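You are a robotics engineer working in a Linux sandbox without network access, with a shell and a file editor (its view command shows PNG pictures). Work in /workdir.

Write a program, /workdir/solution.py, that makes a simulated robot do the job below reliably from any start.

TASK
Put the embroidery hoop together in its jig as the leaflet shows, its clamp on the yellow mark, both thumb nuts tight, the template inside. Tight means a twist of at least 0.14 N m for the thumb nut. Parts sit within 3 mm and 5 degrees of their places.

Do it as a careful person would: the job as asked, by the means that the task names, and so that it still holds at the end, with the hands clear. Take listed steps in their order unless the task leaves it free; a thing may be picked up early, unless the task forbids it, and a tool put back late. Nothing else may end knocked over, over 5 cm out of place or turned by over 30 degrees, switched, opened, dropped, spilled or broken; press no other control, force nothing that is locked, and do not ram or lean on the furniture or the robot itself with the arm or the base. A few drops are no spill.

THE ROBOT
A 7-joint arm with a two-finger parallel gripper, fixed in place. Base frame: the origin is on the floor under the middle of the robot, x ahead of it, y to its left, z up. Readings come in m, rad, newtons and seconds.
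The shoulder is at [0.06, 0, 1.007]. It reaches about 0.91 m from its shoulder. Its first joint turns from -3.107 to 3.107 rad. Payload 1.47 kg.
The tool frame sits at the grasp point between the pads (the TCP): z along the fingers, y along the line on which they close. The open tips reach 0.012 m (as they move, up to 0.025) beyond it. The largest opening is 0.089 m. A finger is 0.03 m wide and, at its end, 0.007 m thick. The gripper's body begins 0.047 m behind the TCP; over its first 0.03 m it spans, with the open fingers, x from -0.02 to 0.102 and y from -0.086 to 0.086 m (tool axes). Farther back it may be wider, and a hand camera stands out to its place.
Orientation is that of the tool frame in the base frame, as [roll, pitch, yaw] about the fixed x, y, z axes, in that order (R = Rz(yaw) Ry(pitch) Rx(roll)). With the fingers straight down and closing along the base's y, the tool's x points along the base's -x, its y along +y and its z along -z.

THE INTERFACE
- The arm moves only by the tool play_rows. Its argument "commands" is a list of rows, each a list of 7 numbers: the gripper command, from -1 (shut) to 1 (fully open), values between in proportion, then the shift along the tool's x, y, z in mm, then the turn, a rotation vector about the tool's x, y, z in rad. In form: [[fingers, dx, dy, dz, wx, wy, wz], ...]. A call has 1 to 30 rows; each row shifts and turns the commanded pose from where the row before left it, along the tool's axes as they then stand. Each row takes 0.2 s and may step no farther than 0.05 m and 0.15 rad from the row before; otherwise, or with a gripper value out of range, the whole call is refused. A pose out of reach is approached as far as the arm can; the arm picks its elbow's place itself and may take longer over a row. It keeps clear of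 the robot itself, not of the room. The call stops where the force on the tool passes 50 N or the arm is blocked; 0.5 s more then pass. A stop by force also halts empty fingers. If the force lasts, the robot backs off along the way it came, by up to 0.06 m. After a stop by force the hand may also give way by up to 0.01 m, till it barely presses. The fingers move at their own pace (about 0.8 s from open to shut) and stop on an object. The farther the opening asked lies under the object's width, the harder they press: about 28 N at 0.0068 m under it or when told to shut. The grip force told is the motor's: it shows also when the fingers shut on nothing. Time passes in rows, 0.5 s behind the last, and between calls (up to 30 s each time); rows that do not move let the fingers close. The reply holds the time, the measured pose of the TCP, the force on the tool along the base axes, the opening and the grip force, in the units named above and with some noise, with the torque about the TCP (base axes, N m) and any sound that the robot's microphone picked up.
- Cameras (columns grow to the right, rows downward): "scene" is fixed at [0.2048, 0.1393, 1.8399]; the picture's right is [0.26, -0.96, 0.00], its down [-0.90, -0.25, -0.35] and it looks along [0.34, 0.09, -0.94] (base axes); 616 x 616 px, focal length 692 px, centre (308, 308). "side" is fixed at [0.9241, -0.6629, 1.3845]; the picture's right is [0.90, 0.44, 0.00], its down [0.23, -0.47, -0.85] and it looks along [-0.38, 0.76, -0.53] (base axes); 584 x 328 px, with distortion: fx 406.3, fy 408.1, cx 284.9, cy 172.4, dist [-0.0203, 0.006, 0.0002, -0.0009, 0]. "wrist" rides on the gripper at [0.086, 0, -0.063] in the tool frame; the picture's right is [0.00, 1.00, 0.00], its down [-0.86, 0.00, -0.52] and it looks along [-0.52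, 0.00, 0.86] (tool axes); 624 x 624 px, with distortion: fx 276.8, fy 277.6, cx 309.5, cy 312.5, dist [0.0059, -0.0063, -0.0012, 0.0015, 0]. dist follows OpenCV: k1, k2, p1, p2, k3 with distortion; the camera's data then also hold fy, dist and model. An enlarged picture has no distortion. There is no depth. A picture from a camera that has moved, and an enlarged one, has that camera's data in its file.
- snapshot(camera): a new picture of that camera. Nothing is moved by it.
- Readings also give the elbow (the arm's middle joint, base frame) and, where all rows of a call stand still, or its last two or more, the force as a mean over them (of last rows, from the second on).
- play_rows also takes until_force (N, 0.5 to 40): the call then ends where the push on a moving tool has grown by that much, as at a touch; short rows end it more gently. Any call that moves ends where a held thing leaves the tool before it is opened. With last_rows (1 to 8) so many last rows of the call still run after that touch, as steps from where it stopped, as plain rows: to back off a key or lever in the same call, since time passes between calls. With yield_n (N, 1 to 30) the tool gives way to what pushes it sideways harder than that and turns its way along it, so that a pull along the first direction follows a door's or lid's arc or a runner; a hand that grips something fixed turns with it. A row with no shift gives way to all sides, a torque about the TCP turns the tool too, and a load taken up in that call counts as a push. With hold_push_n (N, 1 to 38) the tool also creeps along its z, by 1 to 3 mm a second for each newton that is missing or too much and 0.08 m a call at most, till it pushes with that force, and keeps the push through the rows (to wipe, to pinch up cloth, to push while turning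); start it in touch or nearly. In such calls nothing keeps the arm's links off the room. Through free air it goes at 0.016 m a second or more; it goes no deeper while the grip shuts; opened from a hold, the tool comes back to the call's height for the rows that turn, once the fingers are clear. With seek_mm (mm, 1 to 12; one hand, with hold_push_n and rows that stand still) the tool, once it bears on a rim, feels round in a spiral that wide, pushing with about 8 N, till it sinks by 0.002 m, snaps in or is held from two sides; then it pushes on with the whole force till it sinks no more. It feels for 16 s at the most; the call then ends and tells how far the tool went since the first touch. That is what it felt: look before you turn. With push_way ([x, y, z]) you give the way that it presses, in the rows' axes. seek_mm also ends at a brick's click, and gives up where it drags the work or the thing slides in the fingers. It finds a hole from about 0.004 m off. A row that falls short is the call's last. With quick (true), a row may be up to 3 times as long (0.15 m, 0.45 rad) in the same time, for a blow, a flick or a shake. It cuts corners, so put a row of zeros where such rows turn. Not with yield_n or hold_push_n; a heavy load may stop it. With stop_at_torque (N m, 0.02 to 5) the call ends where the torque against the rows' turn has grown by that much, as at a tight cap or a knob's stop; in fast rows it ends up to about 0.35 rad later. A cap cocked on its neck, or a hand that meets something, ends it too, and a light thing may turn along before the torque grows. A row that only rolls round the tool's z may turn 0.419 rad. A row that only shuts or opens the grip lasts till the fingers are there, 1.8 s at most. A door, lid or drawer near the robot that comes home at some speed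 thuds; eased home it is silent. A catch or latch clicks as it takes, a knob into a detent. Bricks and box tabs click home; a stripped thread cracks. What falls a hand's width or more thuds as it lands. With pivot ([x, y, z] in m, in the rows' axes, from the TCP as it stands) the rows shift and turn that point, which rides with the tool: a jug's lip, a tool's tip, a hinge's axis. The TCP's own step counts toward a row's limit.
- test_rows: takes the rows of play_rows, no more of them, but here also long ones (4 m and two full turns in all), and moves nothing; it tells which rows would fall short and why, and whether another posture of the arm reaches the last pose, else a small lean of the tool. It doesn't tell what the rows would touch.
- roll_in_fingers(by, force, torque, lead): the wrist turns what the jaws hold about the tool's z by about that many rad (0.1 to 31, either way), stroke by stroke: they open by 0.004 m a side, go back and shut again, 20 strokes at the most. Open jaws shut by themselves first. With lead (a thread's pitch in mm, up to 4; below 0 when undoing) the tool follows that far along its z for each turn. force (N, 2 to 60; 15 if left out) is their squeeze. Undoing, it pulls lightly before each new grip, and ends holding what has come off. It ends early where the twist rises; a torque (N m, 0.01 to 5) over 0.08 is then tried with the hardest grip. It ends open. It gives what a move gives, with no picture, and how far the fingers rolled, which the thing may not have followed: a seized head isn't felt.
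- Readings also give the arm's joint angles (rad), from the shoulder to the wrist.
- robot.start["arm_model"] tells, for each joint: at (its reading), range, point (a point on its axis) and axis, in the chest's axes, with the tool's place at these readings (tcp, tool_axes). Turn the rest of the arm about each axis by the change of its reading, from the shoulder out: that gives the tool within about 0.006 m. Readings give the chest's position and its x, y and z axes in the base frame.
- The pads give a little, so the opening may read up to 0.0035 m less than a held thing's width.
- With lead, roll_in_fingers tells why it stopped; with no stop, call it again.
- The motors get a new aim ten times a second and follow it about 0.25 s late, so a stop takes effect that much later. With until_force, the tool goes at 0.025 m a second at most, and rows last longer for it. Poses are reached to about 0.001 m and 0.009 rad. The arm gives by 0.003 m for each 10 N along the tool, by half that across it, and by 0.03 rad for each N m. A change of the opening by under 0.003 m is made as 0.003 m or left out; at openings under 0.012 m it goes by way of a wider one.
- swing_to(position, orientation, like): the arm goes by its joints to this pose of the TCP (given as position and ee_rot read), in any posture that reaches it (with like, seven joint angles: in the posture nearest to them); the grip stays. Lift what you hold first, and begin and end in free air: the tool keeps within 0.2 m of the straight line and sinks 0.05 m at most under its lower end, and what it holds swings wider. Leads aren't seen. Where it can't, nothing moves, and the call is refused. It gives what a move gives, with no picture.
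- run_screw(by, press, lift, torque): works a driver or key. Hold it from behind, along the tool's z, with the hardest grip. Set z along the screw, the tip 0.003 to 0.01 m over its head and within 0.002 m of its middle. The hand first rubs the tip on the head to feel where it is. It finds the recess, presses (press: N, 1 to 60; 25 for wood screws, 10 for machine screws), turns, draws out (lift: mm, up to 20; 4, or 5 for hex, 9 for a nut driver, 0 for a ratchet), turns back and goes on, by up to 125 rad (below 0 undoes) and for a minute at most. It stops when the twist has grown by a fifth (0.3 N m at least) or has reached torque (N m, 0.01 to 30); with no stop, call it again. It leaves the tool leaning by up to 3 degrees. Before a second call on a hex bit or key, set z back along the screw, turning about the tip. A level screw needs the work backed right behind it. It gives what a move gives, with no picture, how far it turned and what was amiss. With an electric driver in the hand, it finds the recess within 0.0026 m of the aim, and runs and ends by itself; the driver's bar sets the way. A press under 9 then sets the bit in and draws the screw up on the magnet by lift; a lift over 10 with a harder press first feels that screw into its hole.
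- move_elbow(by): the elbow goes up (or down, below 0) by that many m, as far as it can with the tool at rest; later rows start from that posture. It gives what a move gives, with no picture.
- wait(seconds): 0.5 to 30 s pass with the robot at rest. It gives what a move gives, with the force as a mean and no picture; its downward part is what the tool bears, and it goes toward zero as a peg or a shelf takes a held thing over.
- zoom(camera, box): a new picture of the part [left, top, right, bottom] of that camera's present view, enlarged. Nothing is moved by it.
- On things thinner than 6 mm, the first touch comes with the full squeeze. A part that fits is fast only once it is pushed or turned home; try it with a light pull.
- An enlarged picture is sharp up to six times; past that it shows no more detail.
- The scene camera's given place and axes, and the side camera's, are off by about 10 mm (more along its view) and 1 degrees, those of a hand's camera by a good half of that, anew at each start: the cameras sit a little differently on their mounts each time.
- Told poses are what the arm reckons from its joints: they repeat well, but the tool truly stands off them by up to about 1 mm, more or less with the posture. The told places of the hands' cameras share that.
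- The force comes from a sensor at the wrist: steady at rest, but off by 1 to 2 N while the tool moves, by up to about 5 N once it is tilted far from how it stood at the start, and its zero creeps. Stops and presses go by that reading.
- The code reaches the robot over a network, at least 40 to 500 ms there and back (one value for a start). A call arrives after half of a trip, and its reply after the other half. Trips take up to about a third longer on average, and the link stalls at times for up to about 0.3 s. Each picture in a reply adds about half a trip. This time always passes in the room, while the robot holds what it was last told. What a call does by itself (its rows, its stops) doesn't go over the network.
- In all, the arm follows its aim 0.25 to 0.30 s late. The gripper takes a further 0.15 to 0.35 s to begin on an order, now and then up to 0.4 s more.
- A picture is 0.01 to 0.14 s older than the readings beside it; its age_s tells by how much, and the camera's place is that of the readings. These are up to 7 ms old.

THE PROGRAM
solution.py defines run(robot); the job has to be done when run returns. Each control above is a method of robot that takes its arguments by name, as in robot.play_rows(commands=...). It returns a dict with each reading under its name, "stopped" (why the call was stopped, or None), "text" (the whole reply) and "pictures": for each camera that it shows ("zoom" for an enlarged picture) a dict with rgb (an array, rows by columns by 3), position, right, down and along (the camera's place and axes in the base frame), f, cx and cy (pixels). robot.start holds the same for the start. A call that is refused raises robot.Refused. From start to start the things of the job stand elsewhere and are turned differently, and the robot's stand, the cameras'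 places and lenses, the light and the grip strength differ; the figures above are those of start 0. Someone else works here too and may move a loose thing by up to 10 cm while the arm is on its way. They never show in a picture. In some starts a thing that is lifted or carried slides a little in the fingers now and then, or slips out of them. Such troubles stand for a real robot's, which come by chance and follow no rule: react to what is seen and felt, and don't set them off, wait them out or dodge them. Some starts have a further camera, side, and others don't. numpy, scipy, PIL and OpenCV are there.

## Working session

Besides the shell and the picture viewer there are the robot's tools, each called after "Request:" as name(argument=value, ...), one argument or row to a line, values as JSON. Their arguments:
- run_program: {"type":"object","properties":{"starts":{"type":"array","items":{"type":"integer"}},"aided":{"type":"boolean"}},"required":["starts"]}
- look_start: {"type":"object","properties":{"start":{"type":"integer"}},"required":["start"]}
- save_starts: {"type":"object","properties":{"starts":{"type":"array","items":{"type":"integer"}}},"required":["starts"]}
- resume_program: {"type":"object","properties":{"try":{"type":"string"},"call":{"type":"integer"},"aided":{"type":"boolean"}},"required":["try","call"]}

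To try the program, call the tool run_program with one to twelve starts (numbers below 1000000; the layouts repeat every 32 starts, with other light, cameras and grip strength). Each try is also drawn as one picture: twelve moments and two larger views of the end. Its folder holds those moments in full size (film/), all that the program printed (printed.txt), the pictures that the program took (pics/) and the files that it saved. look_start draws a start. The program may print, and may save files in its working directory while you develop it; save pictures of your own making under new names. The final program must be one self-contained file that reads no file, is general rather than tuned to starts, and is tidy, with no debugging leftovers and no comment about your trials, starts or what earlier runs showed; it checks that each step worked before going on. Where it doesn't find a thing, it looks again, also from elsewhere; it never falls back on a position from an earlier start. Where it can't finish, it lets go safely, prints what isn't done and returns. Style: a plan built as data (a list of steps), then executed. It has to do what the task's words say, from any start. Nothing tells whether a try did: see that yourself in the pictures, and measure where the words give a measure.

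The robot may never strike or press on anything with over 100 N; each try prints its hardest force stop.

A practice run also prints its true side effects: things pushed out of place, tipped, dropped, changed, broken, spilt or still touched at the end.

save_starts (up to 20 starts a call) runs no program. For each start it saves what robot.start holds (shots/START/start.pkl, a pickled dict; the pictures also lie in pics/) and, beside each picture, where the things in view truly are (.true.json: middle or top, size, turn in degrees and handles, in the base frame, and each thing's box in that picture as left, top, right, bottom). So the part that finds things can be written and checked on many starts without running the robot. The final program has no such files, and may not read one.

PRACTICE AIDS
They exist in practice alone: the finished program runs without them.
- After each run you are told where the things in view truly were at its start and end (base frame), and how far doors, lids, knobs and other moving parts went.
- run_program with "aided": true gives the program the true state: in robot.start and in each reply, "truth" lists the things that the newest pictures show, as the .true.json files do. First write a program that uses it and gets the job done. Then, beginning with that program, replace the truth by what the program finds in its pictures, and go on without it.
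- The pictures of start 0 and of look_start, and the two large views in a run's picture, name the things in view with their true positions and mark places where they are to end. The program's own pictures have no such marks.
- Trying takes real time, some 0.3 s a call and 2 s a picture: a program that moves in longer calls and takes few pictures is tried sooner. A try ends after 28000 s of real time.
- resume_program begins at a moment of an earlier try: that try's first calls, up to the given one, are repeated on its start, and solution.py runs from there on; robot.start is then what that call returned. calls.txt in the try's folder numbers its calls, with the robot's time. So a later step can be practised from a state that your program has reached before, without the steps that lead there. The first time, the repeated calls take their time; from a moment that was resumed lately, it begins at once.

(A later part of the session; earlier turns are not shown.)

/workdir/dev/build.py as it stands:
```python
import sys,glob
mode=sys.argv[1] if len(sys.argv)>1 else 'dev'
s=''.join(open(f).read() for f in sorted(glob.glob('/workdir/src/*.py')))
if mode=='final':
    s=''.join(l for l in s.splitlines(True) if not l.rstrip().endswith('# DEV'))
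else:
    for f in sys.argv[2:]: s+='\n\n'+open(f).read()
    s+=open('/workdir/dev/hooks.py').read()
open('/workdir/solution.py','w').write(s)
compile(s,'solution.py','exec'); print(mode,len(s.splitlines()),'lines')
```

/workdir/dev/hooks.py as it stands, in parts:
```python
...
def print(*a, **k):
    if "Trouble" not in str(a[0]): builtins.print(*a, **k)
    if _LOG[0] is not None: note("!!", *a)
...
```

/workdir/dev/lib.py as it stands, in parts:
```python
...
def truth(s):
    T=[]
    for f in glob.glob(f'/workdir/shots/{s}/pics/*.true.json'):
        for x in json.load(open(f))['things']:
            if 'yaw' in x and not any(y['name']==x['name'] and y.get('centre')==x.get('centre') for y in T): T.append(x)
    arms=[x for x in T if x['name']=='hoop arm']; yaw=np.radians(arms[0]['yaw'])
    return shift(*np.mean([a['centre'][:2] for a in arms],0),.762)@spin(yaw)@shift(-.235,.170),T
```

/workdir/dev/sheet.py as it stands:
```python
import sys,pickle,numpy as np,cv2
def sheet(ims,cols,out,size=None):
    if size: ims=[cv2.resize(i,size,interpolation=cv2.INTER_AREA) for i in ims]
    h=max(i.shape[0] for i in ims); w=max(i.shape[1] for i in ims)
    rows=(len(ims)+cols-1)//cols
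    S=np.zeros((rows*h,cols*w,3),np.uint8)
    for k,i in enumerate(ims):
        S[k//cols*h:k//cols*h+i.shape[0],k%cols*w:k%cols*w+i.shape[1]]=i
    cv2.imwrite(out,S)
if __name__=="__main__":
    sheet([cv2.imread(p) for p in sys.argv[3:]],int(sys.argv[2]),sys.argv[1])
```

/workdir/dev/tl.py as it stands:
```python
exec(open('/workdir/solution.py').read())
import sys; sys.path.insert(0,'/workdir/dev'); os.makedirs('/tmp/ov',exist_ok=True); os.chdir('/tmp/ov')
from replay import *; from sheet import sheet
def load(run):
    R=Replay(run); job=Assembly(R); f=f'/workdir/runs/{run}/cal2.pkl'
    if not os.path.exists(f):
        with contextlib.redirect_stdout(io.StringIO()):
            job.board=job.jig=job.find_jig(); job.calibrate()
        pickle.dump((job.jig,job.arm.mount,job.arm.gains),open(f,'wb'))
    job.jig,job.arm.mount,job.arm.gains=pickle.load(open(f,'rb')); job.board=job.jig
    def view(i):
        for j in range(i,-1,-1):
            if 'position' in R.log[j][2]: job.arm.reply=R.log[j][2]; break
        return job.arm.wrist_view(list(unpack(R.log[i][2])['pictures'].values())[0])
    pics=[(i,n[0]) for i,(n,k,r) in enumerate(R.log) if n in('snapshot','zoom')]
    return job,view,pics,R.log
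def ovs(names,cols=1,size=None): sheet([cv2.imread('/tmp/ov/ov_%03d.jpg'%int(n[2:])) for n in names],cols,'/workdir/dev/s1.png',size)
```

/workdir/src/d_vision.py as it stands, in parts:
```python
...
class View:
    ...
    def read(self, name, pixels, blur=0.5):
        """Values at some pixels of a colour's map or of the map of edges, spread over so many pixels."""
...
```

View /workdir/runs/018_start42/film.png

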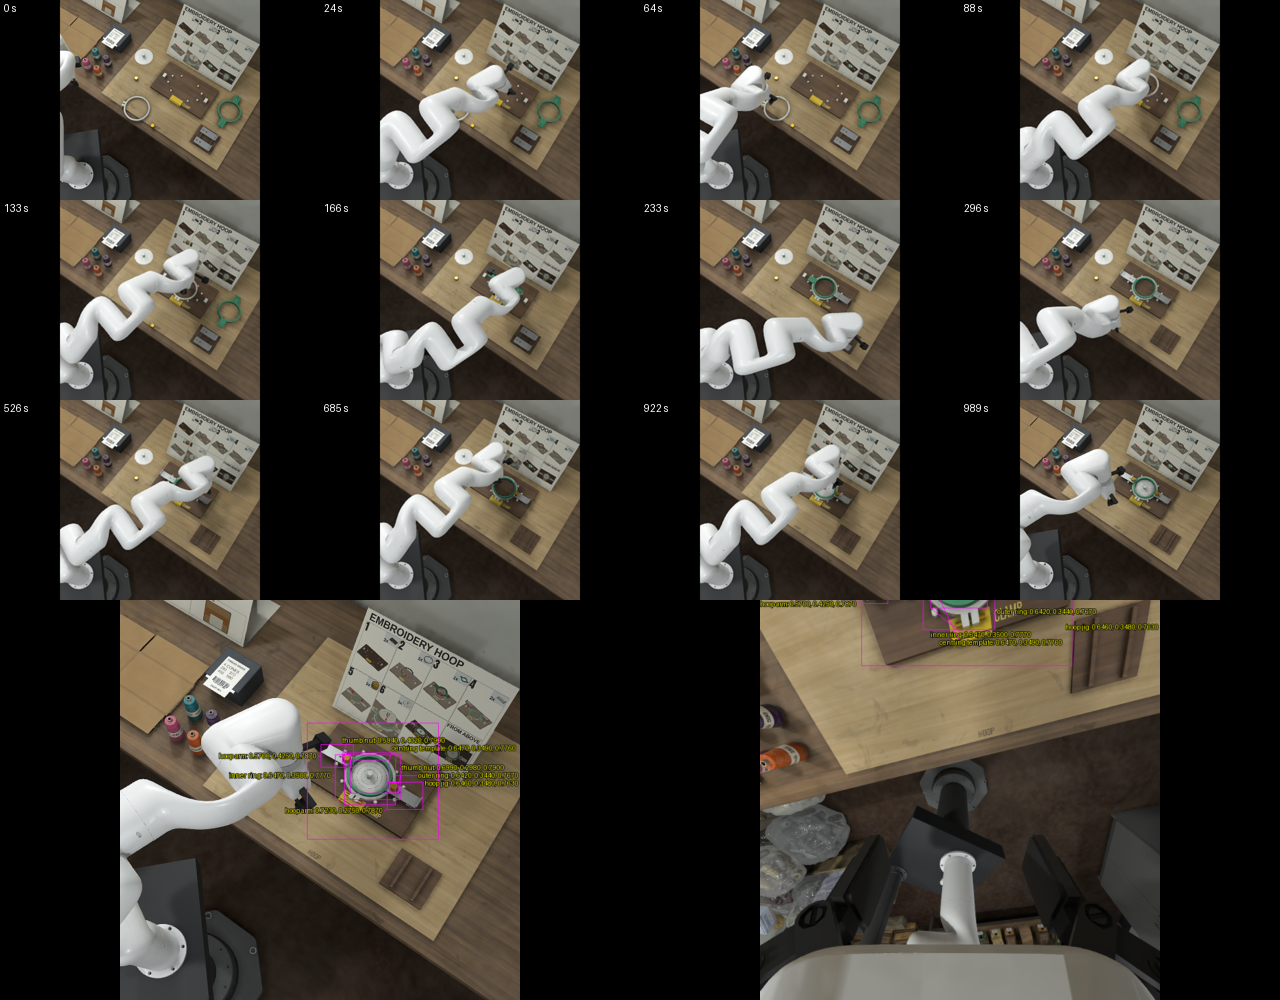

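```bash
cd /workdir; grep -n "template" runs/018_start42/log.txt | cut -c1-140; ls pics start0 start0/pics shots/0 shots/0/pics 2>/dev/null | head -60; python - <<'E'
import json
d=json.load(open('/workdir/shots/0/pics/000_scene.true.json'))
for x in (d if isinstance(d,list) else d.get('things',d)):
    if any(k in str(x) for k in ('template','jig','ring')): print(x)
E
```

```text
5:survey template 0.99 [-302.5 40.0 -16.0 | 0.0 0.0 0.0]
105:== the template inside the hoop 816.5
106:choose template 0.0 [0.0 0.0 31.7 | 109.6 142.8 0.0] rolls -0.07 0.01
107:measure template 0.86 [-302.0 40.9 -15.7 | -0.1 -0.0 0.0] [0.86, 0.85] #353 err 1 tilt 0/0 ov49
108:measure template 0.87 [-302.0 41.1 -15.6 | -0.1 -0.0 0.0] [0.87, 0.87] #358 err 1 tilt 0/0 ov50
109:shut template 0.016 25.8 [1.5, 0.5, 1.0] [-0.4 0.4 0.4 | 0.2 -0.1 0.3]
110:grip template [0.88, 0.88, 0.88] change [0.4 -0.2 0.1 | -0.1 0.2 -0.0] w 0.016 ov51
111:grip template [0.8, 0.75, 0.76] change [-0.0 0.1 -0.0 | -0.2 0.0 -0.0] w 0.016 ov52
117:check template 0.83 [-0.1 -1.0 0.1 | -0.0 0.0 0.0] middle off [ 0.1 -0.8] ov55
120:check template 0.79 [0.1 -1.0 0.1 | -0.0 -0.0 -0.0] middle off [ 0.1 -0.9] ov58
138:check template 0.83 [-0.9 -0.6 0.1 | -0.0 -0.0 0.0] middle off [ 1.1 -0.8] ov73
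156:check template 0.8 [0.9 -0.6 0.0 | -0.0 -0.0 -0.0] middle off [ 0.6 -0.4] ov88
pics:

shots/0:
pics
start.pkl

shots/0/pics:
000_scene.json
000_scene.png
000_scene.true.json
000_side.json
000_side.png
000_side.true.json
000_wrist.json
000_wrist.png
000_wrist.true.json

start0:
pics

start0/pics:
000_scene.json
000_scene.png
000_side.json
000_side.png
000_wrist.json
000_wrist.png
{'name': 'outer ring', 'centre': [0.295, 0.266, 0.751], 'size': [0.137, 0.152, 0.011], 'yaw': 42.0, 'tilt': 0, 'foot_top_z': [0.746, 0.757], 'box': [195, 438, 294, 527]}
{'name': 'inner ring', 'centre': [0.893, 0.023, 0.761], 'size': [0.2, 0.12, 0.03], 'yaw': 137.0, 'tilt': 0, 'foot_top_z': [0.746, 0.775], 'box': [424, 159, 525, 224]}
{'name': 'centring template', 'centre': [0.472, 0.522, 0.76], 'size': [0.104, 0.104, 0.028], 'yaw': 153.0, 'tilt': 0, 'foot_top_z': [0.746, 0.774], 'box': [100, 305, 163, 364]}
```

```bash
cd /workdir; cat > dev/w2.py <<'E'
exec(open('/workdir/dev/tl.py').read())
job,view,pics,log=load('018_start42')
a=view(353).rgb; 
z=[i for i,n in pics if n=='z']
ims=[a,view(z[-7]).rgb]
cv2.imwrite('/workdir/dev/s1.png',np.hstack([cv2.resize(i,(620,620)) for i in ims])[...,::-1])
E
python dev/w2.py; ls runs/00[1-5]*/pics | head -40; ls runs/001_start0 runs/003_start0
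```

```text
runs/001_start0/pics:
000_scene.json
000_scene.png
000_side.json
000_side.png
000_wrist.json
000_wrist.png
001_zoom.json
001_zoom.png
002_zoom.json
002_zoom.png
003_zoom.json
003_zoom.png
004_zoom.json
004_zoom.png
005_zoom.json
005_zoom.png
006_zoom.json
006_zoom.png
007_zoom.json
007_zoom.png
008_zoom.json
008_zoom.png
009_zoom.json
009_zoom.png
010_zoom.json
010_zoom.png
011_zoom.json
011_zoom.png
012_zoom.json
012_zoom.png
013_zoom.json
013_zoom.png
014_zoom.json
014_zoom.png
015_zoom.json
015_zoom.png

runs/003_start0/pics:
000_scene.json
runs/001_start0:
calls.txt
film
film.png
pics
printed.txt
solution.py

runs/003_start0:
calls.txt
film
film.png
log.pkl
pics
printed.txt
solution.py
```

View /workdir/dev/s1.png

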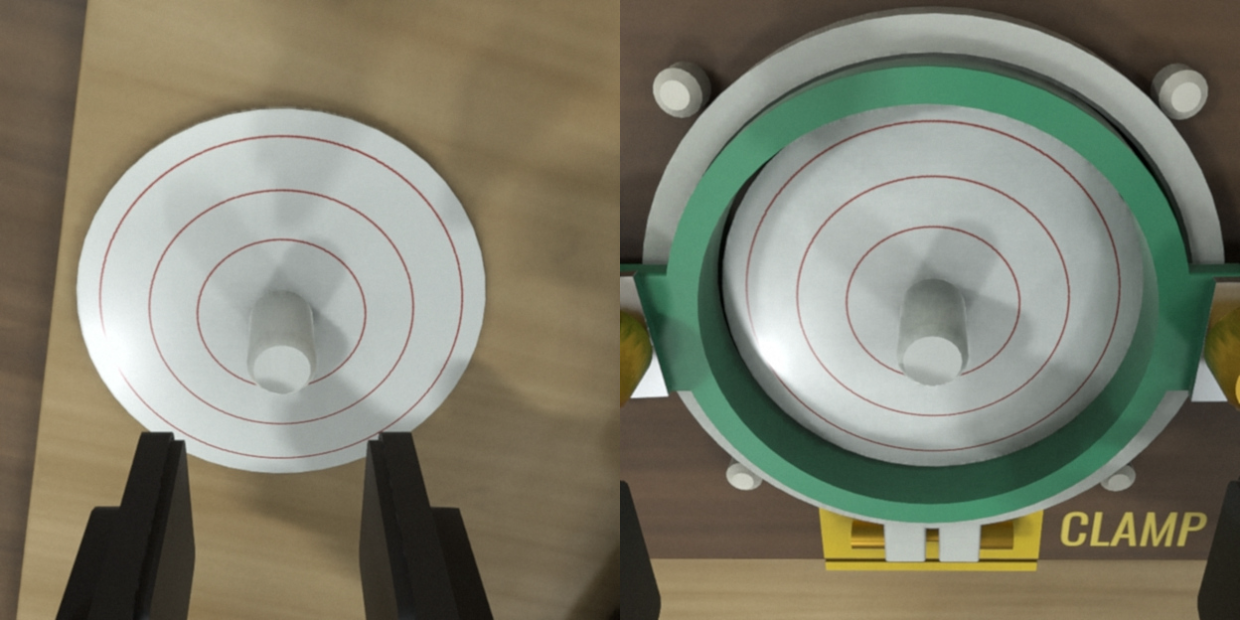

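```bash
cd /workdir; cat > dev/w3.py <<'E'
import json,cv2,numpy as np,pickle
ims=[]
for s in (1,3,6,9,12,15):
    d=json.load(open(f'/workdir/shots/{s}/pics/000_scene.true.json'))
    st=pickle.load(open(f'/workdir/shots/{s}/start.pkl','rb')); p=st['pictures']['scene']
    import glob
    L=None
    for f in glob.glob(f'/workdir/shots/{s}/pics/*.true.json'):
        for x in json.load(open(f)):
            if x['name']=='leaflet': L=x
    if L is None: continue
    a=np.radians(L['yaw']); ex=np.array([np.cos(a),np.sin(a),0]); ey=np.array([-np.sin(a),np.cos(a),0]); c=np.array(L['centre'])
    P=[c+u*0.22*ex+v*(0.05*ey+np.array([0,0,0.14]))-0.045*ey for u,v in ((-1,1),(1,1),(1,-1),(-1,-1))]
    R=np.array([p['right'],p['down'],p['along']]); q=(np.array(P)-p['position'])@R.T
    px=(q[:,:2]/q[:,2:]*p['f']+[p['cx'],p['cy']]).astype(np.float32)
    H=cv2.getPerspectiveTransform(px,np.float32([[0,0],[480,0],[480,330],[0,330]]))
    ims.append(cv2.warpPerspective(p['rgb'],H,(480,330),flags=cv2.INTER_CUBIC)[...,::-1])
while len(ims)<6: ims.append(ims[0]*0)
cv2.imwrite('/workdir/dev/s1.png',np.vstack([np.hstack(ims[:3]),np.hstack(ims[3:6])]))
E
python dev/w3.py; python dev/sheet.py dev/s2.png 3 runs/001_start0/pics/00[1-6]_zoom.png
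```

```text
Traceback (most recent call last):
  File "/workdir/dev/w3.py", line 10, in <module>
    if x['name']=='leaflet': L=x
       ~^^^^^^^^
TypeError: string indices must be integers, not 'str'
```

View /workdir/dev/s1.png

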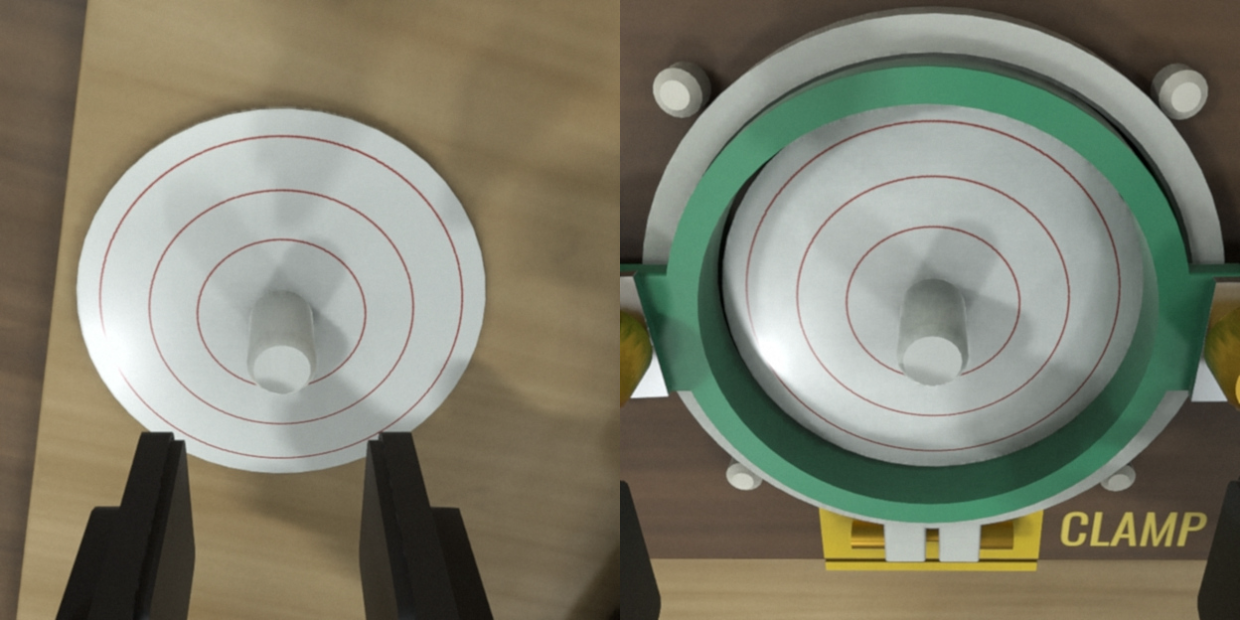

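View /workdir/dev/s2.png

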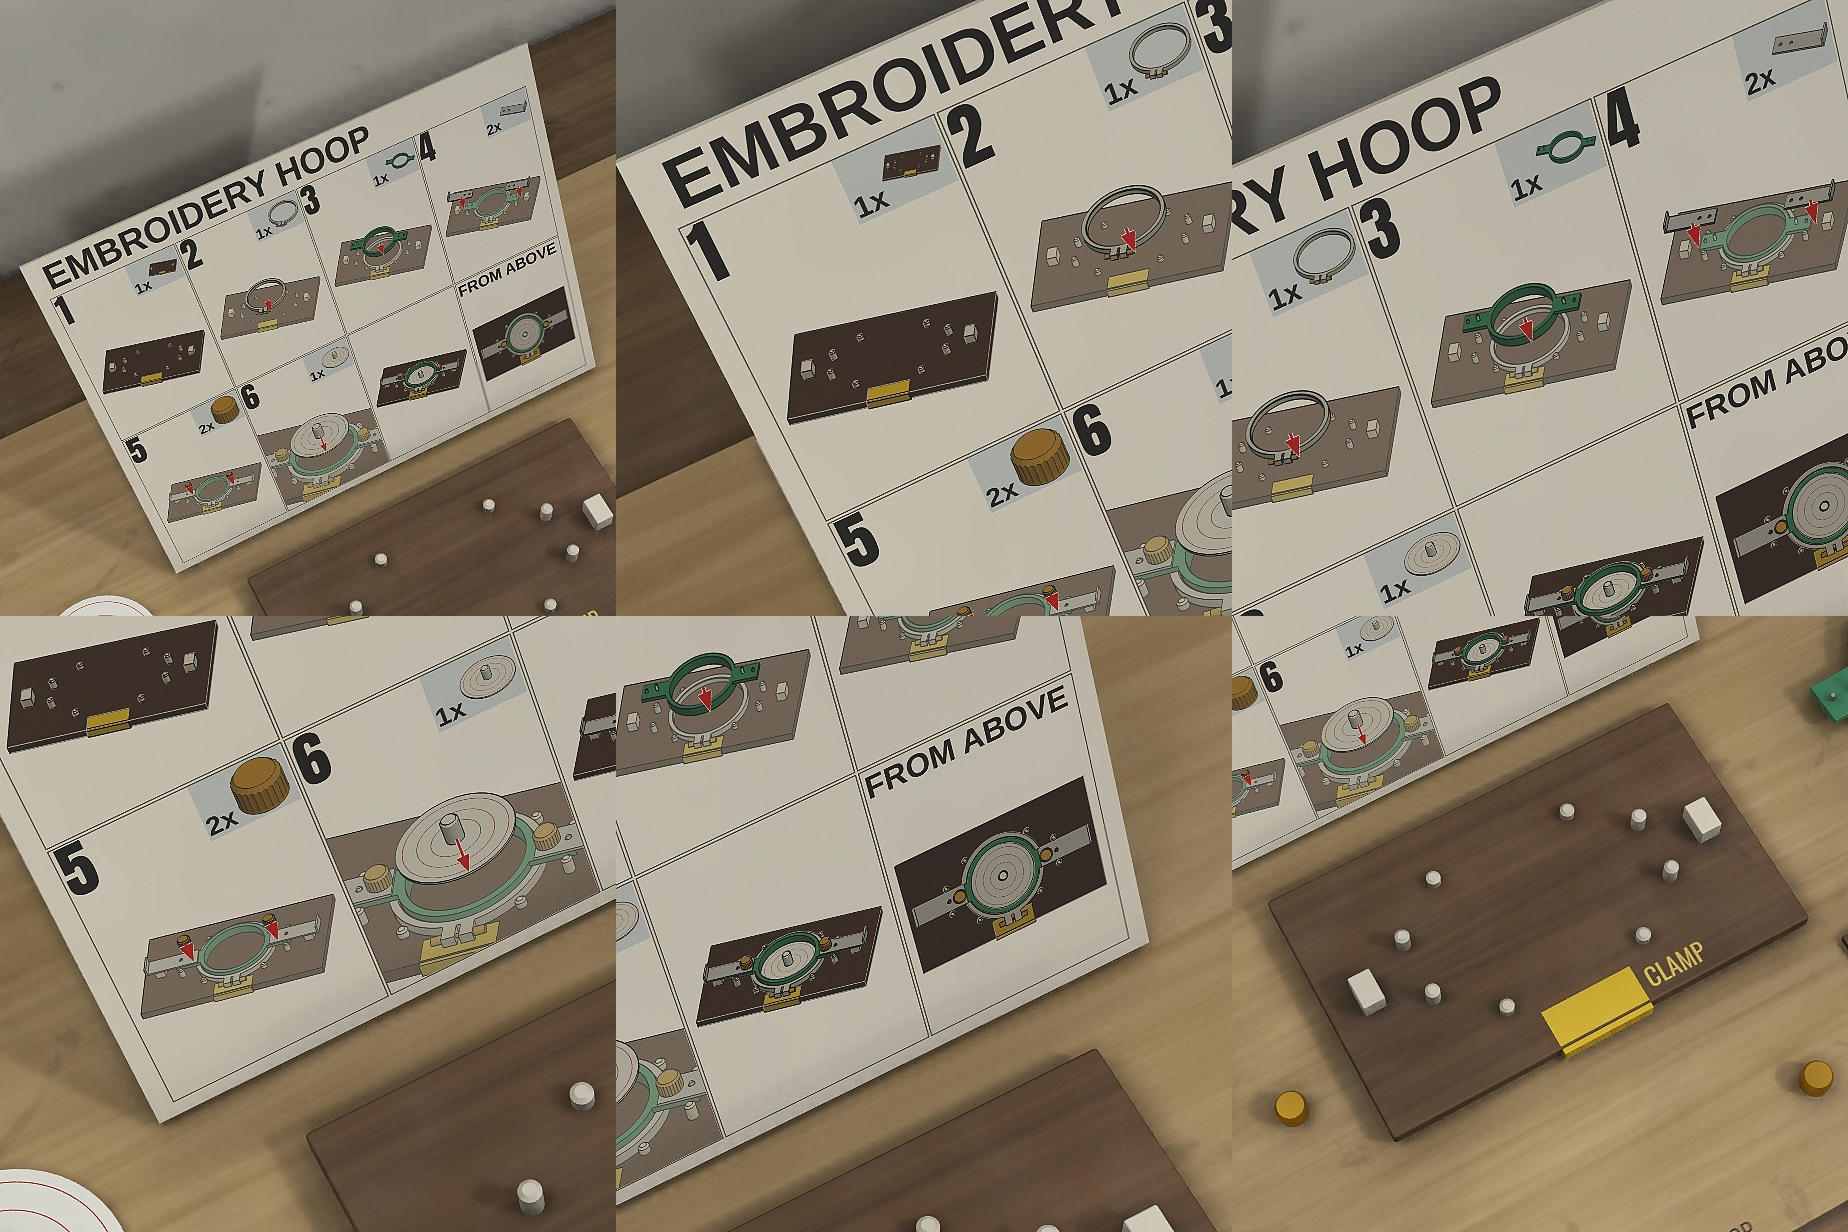

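```bash
cd /workdir; python - <<'E'
s=open('/workdir/dev/w3.py').read()
s=s.replace("for x in json.load(open(f)):","for x in json.load(open(f))['things']:").replace("(1,3,6,9,12,15)","(1,3,6,9,12,15,2,4,5,7,8)").replace("if x['name']=='leaflet': L=x","if x['name']=='leaflet' and 'centre' in x: L=x")
open('/workdir/dev/w3.py','w').write(s)
E
python dev/w3.py
```

```text
(no output)
```

View /workdir/dev/s1.png

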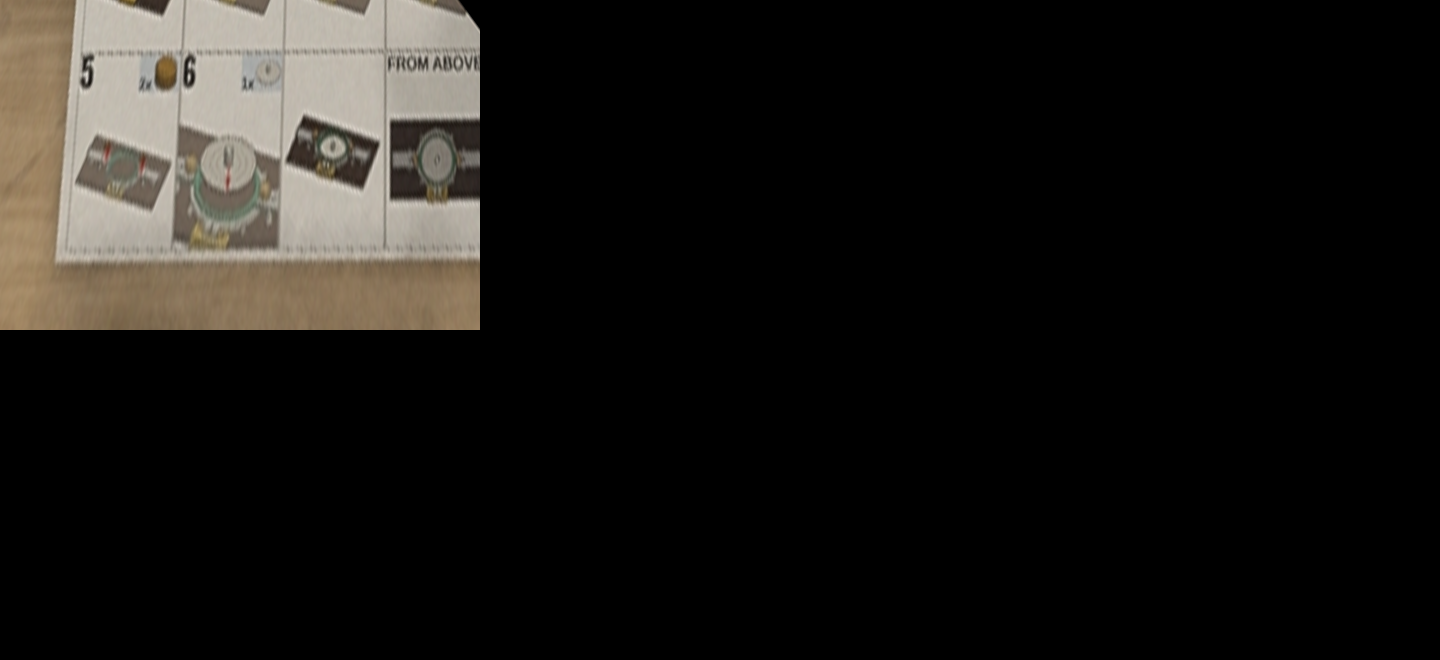

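```bash
cd /workdir; sed -n '/^== the right arm/,/^== the right thumb/p' runs/018_start37/log.txt | grep -v "^base" | cut -c1-170; sed -i 's/^BUDGET = .*/BUDGET = {"outer ring": 1, "inner ring": 1, "hoop arm": 1, "thumb nut": 2, "template": 1}/; /^_true_up0/,$d' dev/torture.py; python dev/build.py dev dev/torture.py
```

```text
== the right arm on its ear 158.0
choose hoop arm 2.43 [41.0 0.0 16.7 | 0.0 180.0 0.0] rolls -2.24 -1.97
measure hoop arm 0.93 [201.8 -139.4 -1.1 | 0.0 -0.0 -0.0] [0.93, 0.93] #111 err 0 tilt 0/0 ov15
measure hoop arm 0.97 [201.9 -139.4 -0.9 | 0.0 -0.0 -0.0] [0.97, 0.97] #116 err 1 tilt 0/0 ov16
shut hoop arm 0.0316 28.0 [0.2, -0.1, 0.3] [0.4 0.2 0.1 | 0.3 0.0 -0.1]
grip hoop arm [0.93] change [0.1 0.1 -0.2 | -0.0 -0.1 0.0] w 0.0316 ov17
grip hoop arm [0.91] change [-0.0 0.0 -0.0 | -0.0 -0.0 0.0] w 0.0316 ov18
!! Trouble: the hoop arm sits askew in the fingers
measure hoop arm 0.94 [201.1 -139.9 -1.4 | -1.7 -0.5 0.1] [0.94, 0.97] #144 err 1 tilt 2/0 ov20
== the right arm on its ear 210.3
choose hoop arm 1.65 [41.0 0.0 16.7 | 0.0 180.0 0.0] rolls -2.24 -1.97
measure hoop arm 0.89 [201.0 -139.9 -1.4 | -1.7 -0.5 0.1] [0.89, 0.94] #149 err 0 tilt 2/0 ov21
measure hoop arm 0.93 [201.0 -139.8 -1.3 | -1.7 -0.4 0.1] [0.93, 0.98] #154 err 1 tilt 2/0 ov22
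shut hoop arm 0.032 27.4 [-0.1, 0.2, 0.6] [-0.2 0.2 -0.2 | 0.1 -0.2 0.2]
grip hoop arm [0.95] change [0.1 0.3 -0.1 | 1.9 0.1 -0.2] w 0.032 ov23
grip hoop arm [0.91] change [-0.1 0.1 0.2 | -0.1 0.1 -0.1] w 0.032 ov24
!! Trouble: the hoop arm sits askew in the fingers
measure hoop arm 0.96 [202.5 -140.8 -1.3 | -0.0 0.0 -0.0] [0.96, 0.96] #183 err 0 tilt 0/0 ov26
== the right arm on its ear 278.0
choose hoop arm 2.46 [41.0 0.0 16.7 | 0.0 180.0 0.0] rolls -2.24 -1.97
measure hoop arm 0.93 [202.7 -140.4 -1.3 | -0.0 0.0 -0.0] [0.93, 0.93] #189 err 0 tilt 0/0 ov27
measure hoop arm 0.97 [202.9 -140.5 -1.0 | -0.0 -0.1 -0.0] [0.97, 0.97] #194 err 0 tilt 0/0 ov28
shut hoop arm 0.032 28.4 [-0.2, 0.3, 0.2] [0.3 0.2 -0.6 | 0.2 0.2 -0.2]
grip hoop arm [0.93] change [-0.6 0.0 0.3 | 0.2 0.3 0.0] w 0.032 ov29
grip hoop arm [0.92] change [-0.1 0.0 0.1 | -0.2 0.0 -0.0] w 0.032 ov30
above [0.4 0.0 14.6 | -0.4 0.0 -0.1]
lowered [0.4 0.0 0.1 | -0.4 0.0 -0.1] True [-0.2, -0.2, 0.8] [-0.03, -0.03, 0.01]
check hoop arm 0.9 [0.3 0.4 0.1 | 0.0 -0.0 0.1] middle off [-0.1 -0.4] ov33
== the left arm on its ear 336.7
choose hoop arm 0.77 [41.0 0.0 16.7 | 0.0 180.0 0.0] rolls 0.86 1.5
measure hoop arm 0.97 [201.8 -201.3 -1.1 | -0.0 0.0 -0.1] [0.97, 0.97] #225 err 1 tilt 0/0 ov34
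choose hoop arm 1.57 [41.0 0.0 16.7 | 0.0 180.0 0.0] rolls -2.3 1.5
measure hoop arm 0.94 [202.0 -201.6 -1.0 | 0.0 0.0 -0.0] [0.94, 0.94] #230 err 1 tilt 0/0 ov35
measure hoop arm 0.96 [201.6 -201.3 -1.0 | 0.0 0.0 -0.0] [0.96, 0.97] #235 err 1 tilt 0/0 ov36
shut hoop arm 0.0316 28.1 [0.0, 0.2, 0.3] [0.1 0.4 -0.1 | 0.3 0.1 0.1]
grip hoop arm [0.92] change [0.3 0.4 -0.1 | -0.1 -0.2 -0.2] w 0.0316 ov37
grip hoop arm [0.6, 0.91] change [0.1 -0.0 -4.0 | -0.3 -0.8 -0.0] w 0.032 ov38
above [0.1 0.1 15.0 | 0.2 -0.1 -0.0]
lowered [-0.2 0.2 3.4 | 0.3 0.1 -0.0] True [0.1, -0.4, 0.6] [-0.02, 0.0, 0.01]
lowered [0.8 -0.1 1.3 | 0.1 0.0 -0.0] False [-0.9, 0.5, 3.8] [-0.06, 0.02, -0.01]
check hoop arm 0.93 [-0.4 -0.6 0.1 | -0.0 -0.0 -0.6] middle off [ 0.3 -1. ] ov41
== the right thumb nut, tight 394.0
dev 2041 lines
```

Request:
run_program(
  starts=[43,44,33,45],
  aided=true,
)

```text
start 43: the program ran to its end; ended at 1357 s after 866 calls; force stops 0; side effects: none; picture: runs/019_start43/film.png
truly, at the start (base frame, m): outer ring middle [0.385, -0.017, 0.751], turned -151.0 degrees; inner ring middle [0.605, -0.503, 0.761], turned 110.0 degrees; hoop arm middle [0.404, -0.395, 0.769], turned -90.0 degrees; hoop arm middle [0.466, -0.395, 0.769], turned -90.0 degrees; centring template middle [0.56, 0.082, 0.76], turned 90.0 degrees; thumb nut middle [0.472, -0.243, 0.754], turned -65.0 degrees; thumb nut middle [0.385, -0.239, 0.754], turned 39.0 degrees; orange banded cone middle [0.415, 0.277, 0.787], turned 70.0 degrees; purple banded cone middle [0.493, 0.277, 0.787], turned -150.0 degrees; pink banded cone middle [0.415, 0.355, 0.787], turned 0.0 degrees; teal banded cone middle [0.493, 0.355, 0.787], turned 140.0 degrees; order label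 middle [0.615, 0.325, 0.815], turned -90.0 degrees; label feeder middle [0.641, 0.325, 0.777], turned -90.0 degrees; order carton right bottom flap middle [0.41, 0.495, 0.744], turned to -0.0 degrees (shut 90.0, open 0.0); order carton right wall middle [0.505, 0.495, 0.744], turned to 2.0 degrees (shut 90.0, open 0.0); order carton back bottom flap middle [0.406, 0.525, 0.751], turned to 0.0 degrees (shut 90.0, open 0.0)
truly, at the end (base frame, m): outer ring middle [0.598, -0.159, 0.767], turned -90.0 degrees; inner ring middle [0.604, -0.16, 0.777], turned 90.0 degrees; hoop arm middle [0.605, -0.053, 0.787], turned 88.0 degrees; hoop arm middle [0.605, -0.267, 0.787], turned -88.0 degrees; centring template middle [0.605, -0.159, 0.776], turned 74.0 degrees; thumb nut middle [0.604, -0.234, 0.795], turned 20.0 degrees; thumb nut middle [0.604, -0.086, 0.795], turned 10.0 degrees; hoop jig middle [0.603, -0.16, 0.763], turned -90.0 degrees; hoop board middle [0.635, -0.16, 0.743], turned -90.0 degrees; arm rest middle [0.435, -0.395, 0.753], turned -90.0 degrees
truly, parts that move: order carton right bottom flap turns from 90 (shut) to 0 (open) degrees: -0 at the start, -0 to -0 on the way, -0 at the end; order carton right wall turns from 90 (shut) to 0 (open) degrees: 2 at the start, 2 to 2 on the way, 2 at the end; order carton back bottom flap turns from 90 (shut) to 0 (open) degrees: 0 at the start, 0 to 0 on the way, 0 at the end
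Not done: the right thumb nut, tight
Not done: the left thumb nut, tight
calls 867 cpu 245

start 44: the program ran to its end; ended at 776 s after 458 calls; force stops 0; side effects: none; picture: runs/019_start44/film.png
truly, at the start (base frame, m): outer ring middle [0.407, 0.115, 0.751], turned 112.0 degrees; inner ring middle [0.627, -0.495, 0.761], turned 3.0 degrees; hoop arm middle [0.354, -0.395, 0.769], turned -90.0 degrees; hoop arm middle [0.416, -0.395, 0.769], turned -90.0 degrees; centring template middle [0.655, 0.122, 0.76], turned -96.0 degrees; thumb nut middle [0.41, -0.111, 0.754], turned 113.0 degrees; thumb nut middle [0.391, -0.252, 0.754], turned 115.0 degrees; purple banded cone middle [0.443, 0.277, 0.787], turned -150.0 degrees; orange banded cone middle [0.365, 0.277, 0.787], turned 70.0 degrees; order label middle [0.565, 0.325, 0.815], turned -90.0 degrees; teal banded cone middle [0.443, 0.355, 0.787], turned 140.0 degrees; pink banded cone middle [0.365, 0.355, 0.787], turned 0.0 degrees; label feeder middle [0.591, 0.325, 0.777], turned -90.0 degrees; order carton right wall middle [0.455, 0.495, 0.744], turned to 2.0 degrees (shut 90.0, open 0.0); order carton right bottom flap middle [0.36, 0.495, 0.744], turned to -0.0 degrees (shut 90.0, open 0.0); order carton back wall middle [0.455, 0.525, 0.751], turned to 178.0 degrees (shut 90.0, open 0.0)
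truly, at the end (base frame, m): outer ring middle [0.548, -0.16, 0.767], turned -90.0 degrees; inner ring middle [0.555, -0.16, 0.777], turned 90.0 degrees; hoop arm middle [0.426, -0.136, 0.754], turned 65.0 degrees; hoop arm middle [0.556, -0.267, 0.787], turned -90.0 degrees; centring template middle [0.655, 0.122, 0.76], turned -96.0 degrees; thumb nut middle [0.408, -0.11, 0.754], turned 112.0 degrees; thumb nut middle [0.391, -0.252, 0.754], turned 115.0 degrees; hoop jig middle [0.553, -0.16, 0.763], turned -90.0 degrees; hoop board middle [0.585, -0.16, 0.743], turned -90.0 degrees; leaflet middle [0.784, -0.16, 0.879], turned -90.0 degrees; arm rest middle [0.385, -0.395, 0.753], turned -90.0 degrees
truly, parts that move: order carton right wall turns from 90 (shut) to 0 (open) degrees: 2 at the start, 2 to 2 on the way, 2 at the end; order carton right bottom flap turns from 90 (shut) to 0 (open) degrees: -0 at the start, -0 to -0 on the way, -0 at the end; order carton back wall turns from 90 (shut) to 0 (open) degrees: 178 at the start, 178 to 178 on the way, 178 at the end; order carton right top flap turns from 90 (shut) to 0 (open) degrees: -0 at the start, -0 to -0 on the way, -0 at the end
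Traceback (most recent call last):
  File "solution.py", line 2029, in run
    _run(robot)
    ~~~~^^^^^^^
  File "solution.py", line 1917, in run
    job.carry_out(steps)
    ~~~~~~~~~~~~~^^^^^^^
  File "solution.py", line 2038, in _carry_out
    _carry(self, steps)
    ~~~~~~^^^^^^^^^^^^^
  File "solution.py", line 1882, in carry_out
    self.do(waiting[0], [step.part for step in waiting])
    ~~~~~~~^^^^^^^^^^^^^^^^^^^^^^^^^^^^^^^^^^^^^^^^^^^^^
  File "solution.py", line 1965, in _do
    if _TRIES[step] > 5 + 3 * BUDGET[step.part.name]: raise RuntimeError("stuck")
                                                      ^^^^^^^^^^^^^^^^^^^^^^^^^^^
RuntimeError: stuck

calls 459 cpu 221

start 33: the program ran to its end; ended at 1930 s after 1152 calls; force stops 0; side effects: none; picture: runs/019_start33/film.png
truly, at the start (base frame, m): outer ring middle [0.288, 0.264, 0.751], turned 126.0 degrees; inner ring middle [0.835, 0.035, 0.761], turned -84.0 degrees; hoop arm middle [0.636, -0.064, 0.769], turned -45.0 degrees; hoop arm middle [0.68, -0.021, 0.769], turned -45.0 degrees; centring template middle [0.385, 0.506, 0.76], turned 121.0 degrees; thumb nut middle [0.557, -0.018, 0.754], turned 5.0 degrees; thumb nut middle [0.339, 0.37, 0.754], turned 117.0 degrees; pink banded cone middle [0.113, 0.474, 0.787], turned 45.0 degrees; orange banded cone middle [0.168, 0.419, 0.787], turned 115.0 degrees; teal banded cone middle [0.168, 0.529, 0.787], turned -175.0 degrees; purple banded cone middle [0.223, 0.474, 0.787], turned -105.0 degrees; order label middle [0.276, 0.594, 0.815], turned -45.0 degrees; order carton right bottom flap middle [0.011, 0.569, 0.744], turned to -0.0 degrees (shut 90.0, open 0.0); order carton back bottom flap middle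 [-0.013, 0.588, 0.751], turned to 0.0 degrees (shut 90.0, open 0.0); order carton right wall middle [0.078, 0.636, 0.744], turned to 2.0 degrees (shut 90.0, open 0.0); label feeder middle [0.294, 0.612, 0.777], turned -45.0 degrees
truly, at the end (base frame, m): outer ring middle [0.606, 0.24, 0.767], turned -45.0 degrees; inner ring middle [0.612, 0.244, 0.777], turned -45.0 degrees; hoop arm middle [0.537, 0.321, 0.787], turned 131.0 degrees; hoop arm middle [0.687, 0.169, 0.787], turned -46.0 degrees; centring template middle [0.611, 0.245, 0.776], turned 125.0 degrees; thumb nut middle [0.665, 0.192, 0.795], turned -113.0 degrees; thumb nut middle [0.559, 0.296, 0.795], turned 148.0 degrees; hoop jig middle [0.611, 0.243, 0.763], turned -45.0 degrees; hoop board middle [0.633, 0.265, 0.743], turned -45.0 degrees
truly, parts that move: order carton right bottom flap turns from 90 (shut) to 0 (open) degrees: -0 at the start, -0 to -0 on the way, -0 at the end; order carton back bottom flap turns from 90 (shut) to 0 (open) degrees: 0 at the start, 0 to 0 on the way, 0 at the end; order carton right wall turns from 90 (shut) to 0 (open) degrees: 2 at the start, 2 to 2 on the way, 2 at the end; order carton right top flap turns from 90 (shut) to 0 (open) degrees: -0 at the start, -0 to -0 on the way, -0 at the end; order carton back top flap turns from 90 (shut) to 0 (open) degrees: 0 at the start, 0 to 0 on the way, 0 at the end
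Not done: the right thumb nut, tight
Not done: the left thumb nut, tight
calls 1153 cpu 333

start 45: the program ran to its end; ended at 1668 s after 932 calls; force stops 0; side effects: none; picture: runs/019_start45/film.png
truly, at the start (base frame, m): outer ring middle [0.385, 0.445, 0.751], turned -140.0 degrees; inner ring middle [0.911, 0.046, 0.761], turned 114.0 degrees; hoop arm middle [0.671, -0.029, 0.769], turned -45.0 degrees; hoop arm middle [0.715, 0.015, 0.769], turned -45.0 degrees; centring template middle [0.484, 0.563, 0.76], turned 145.0 degrees; thumb nut middle [0.418, 0.213, 0.754], turned 84.0 degrees; thumb nut middle [0.466, 0.19, 0.754], turned 113.0 degrees; hoop jig middle [0.646, 0.278, 0.763], turned -45.0 degrees; hoop board middle [0.668, 0.3, 0.743], turned -45.0 degrees; orange banded cone middle [0.204, 0.454, 0.787], turned 115.0 degrees; purple banded cone middle [0.259, 0.509, 0.787], turned -105.0 degrees
truly, at the end (base frame, m): outer ring middle [0.642, 0.273, 0.767], turned -45.0 degrees; inner ring middle [0.647, 0.279, 0.777], turned 135.0 degrees; hoop arm middle [0.572, 0.354, 0.787], turned 136.0 degrees; hoop arm middle [0.722, 0.203, 0.774], turned -45.0 degrees; centring template middle [0.648, 0.279, 0.776], turned -176.0 degrees; thumb nut middle [0.595, 0.331, 0.795], turned 51.0 degrees; thumb nut middle [0.699, 0.226, 0.795], turned -107.0 degrees; hoop jig middle [0.646, 0.278, 0.763], turned -45.0 degrees; hoop board middle [0.668, 0.3, 0.743], turned -45.0 degrees
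truly, parts that move: order carton right wall turns from 90 (shut) to 0 (open) degrees: 2 at the start, 2 to 2 on the way, 2 at the end
Not done: the right thumb nut, tight
Not done: the left thumb nut, tight
calls 933 cpu 286
```

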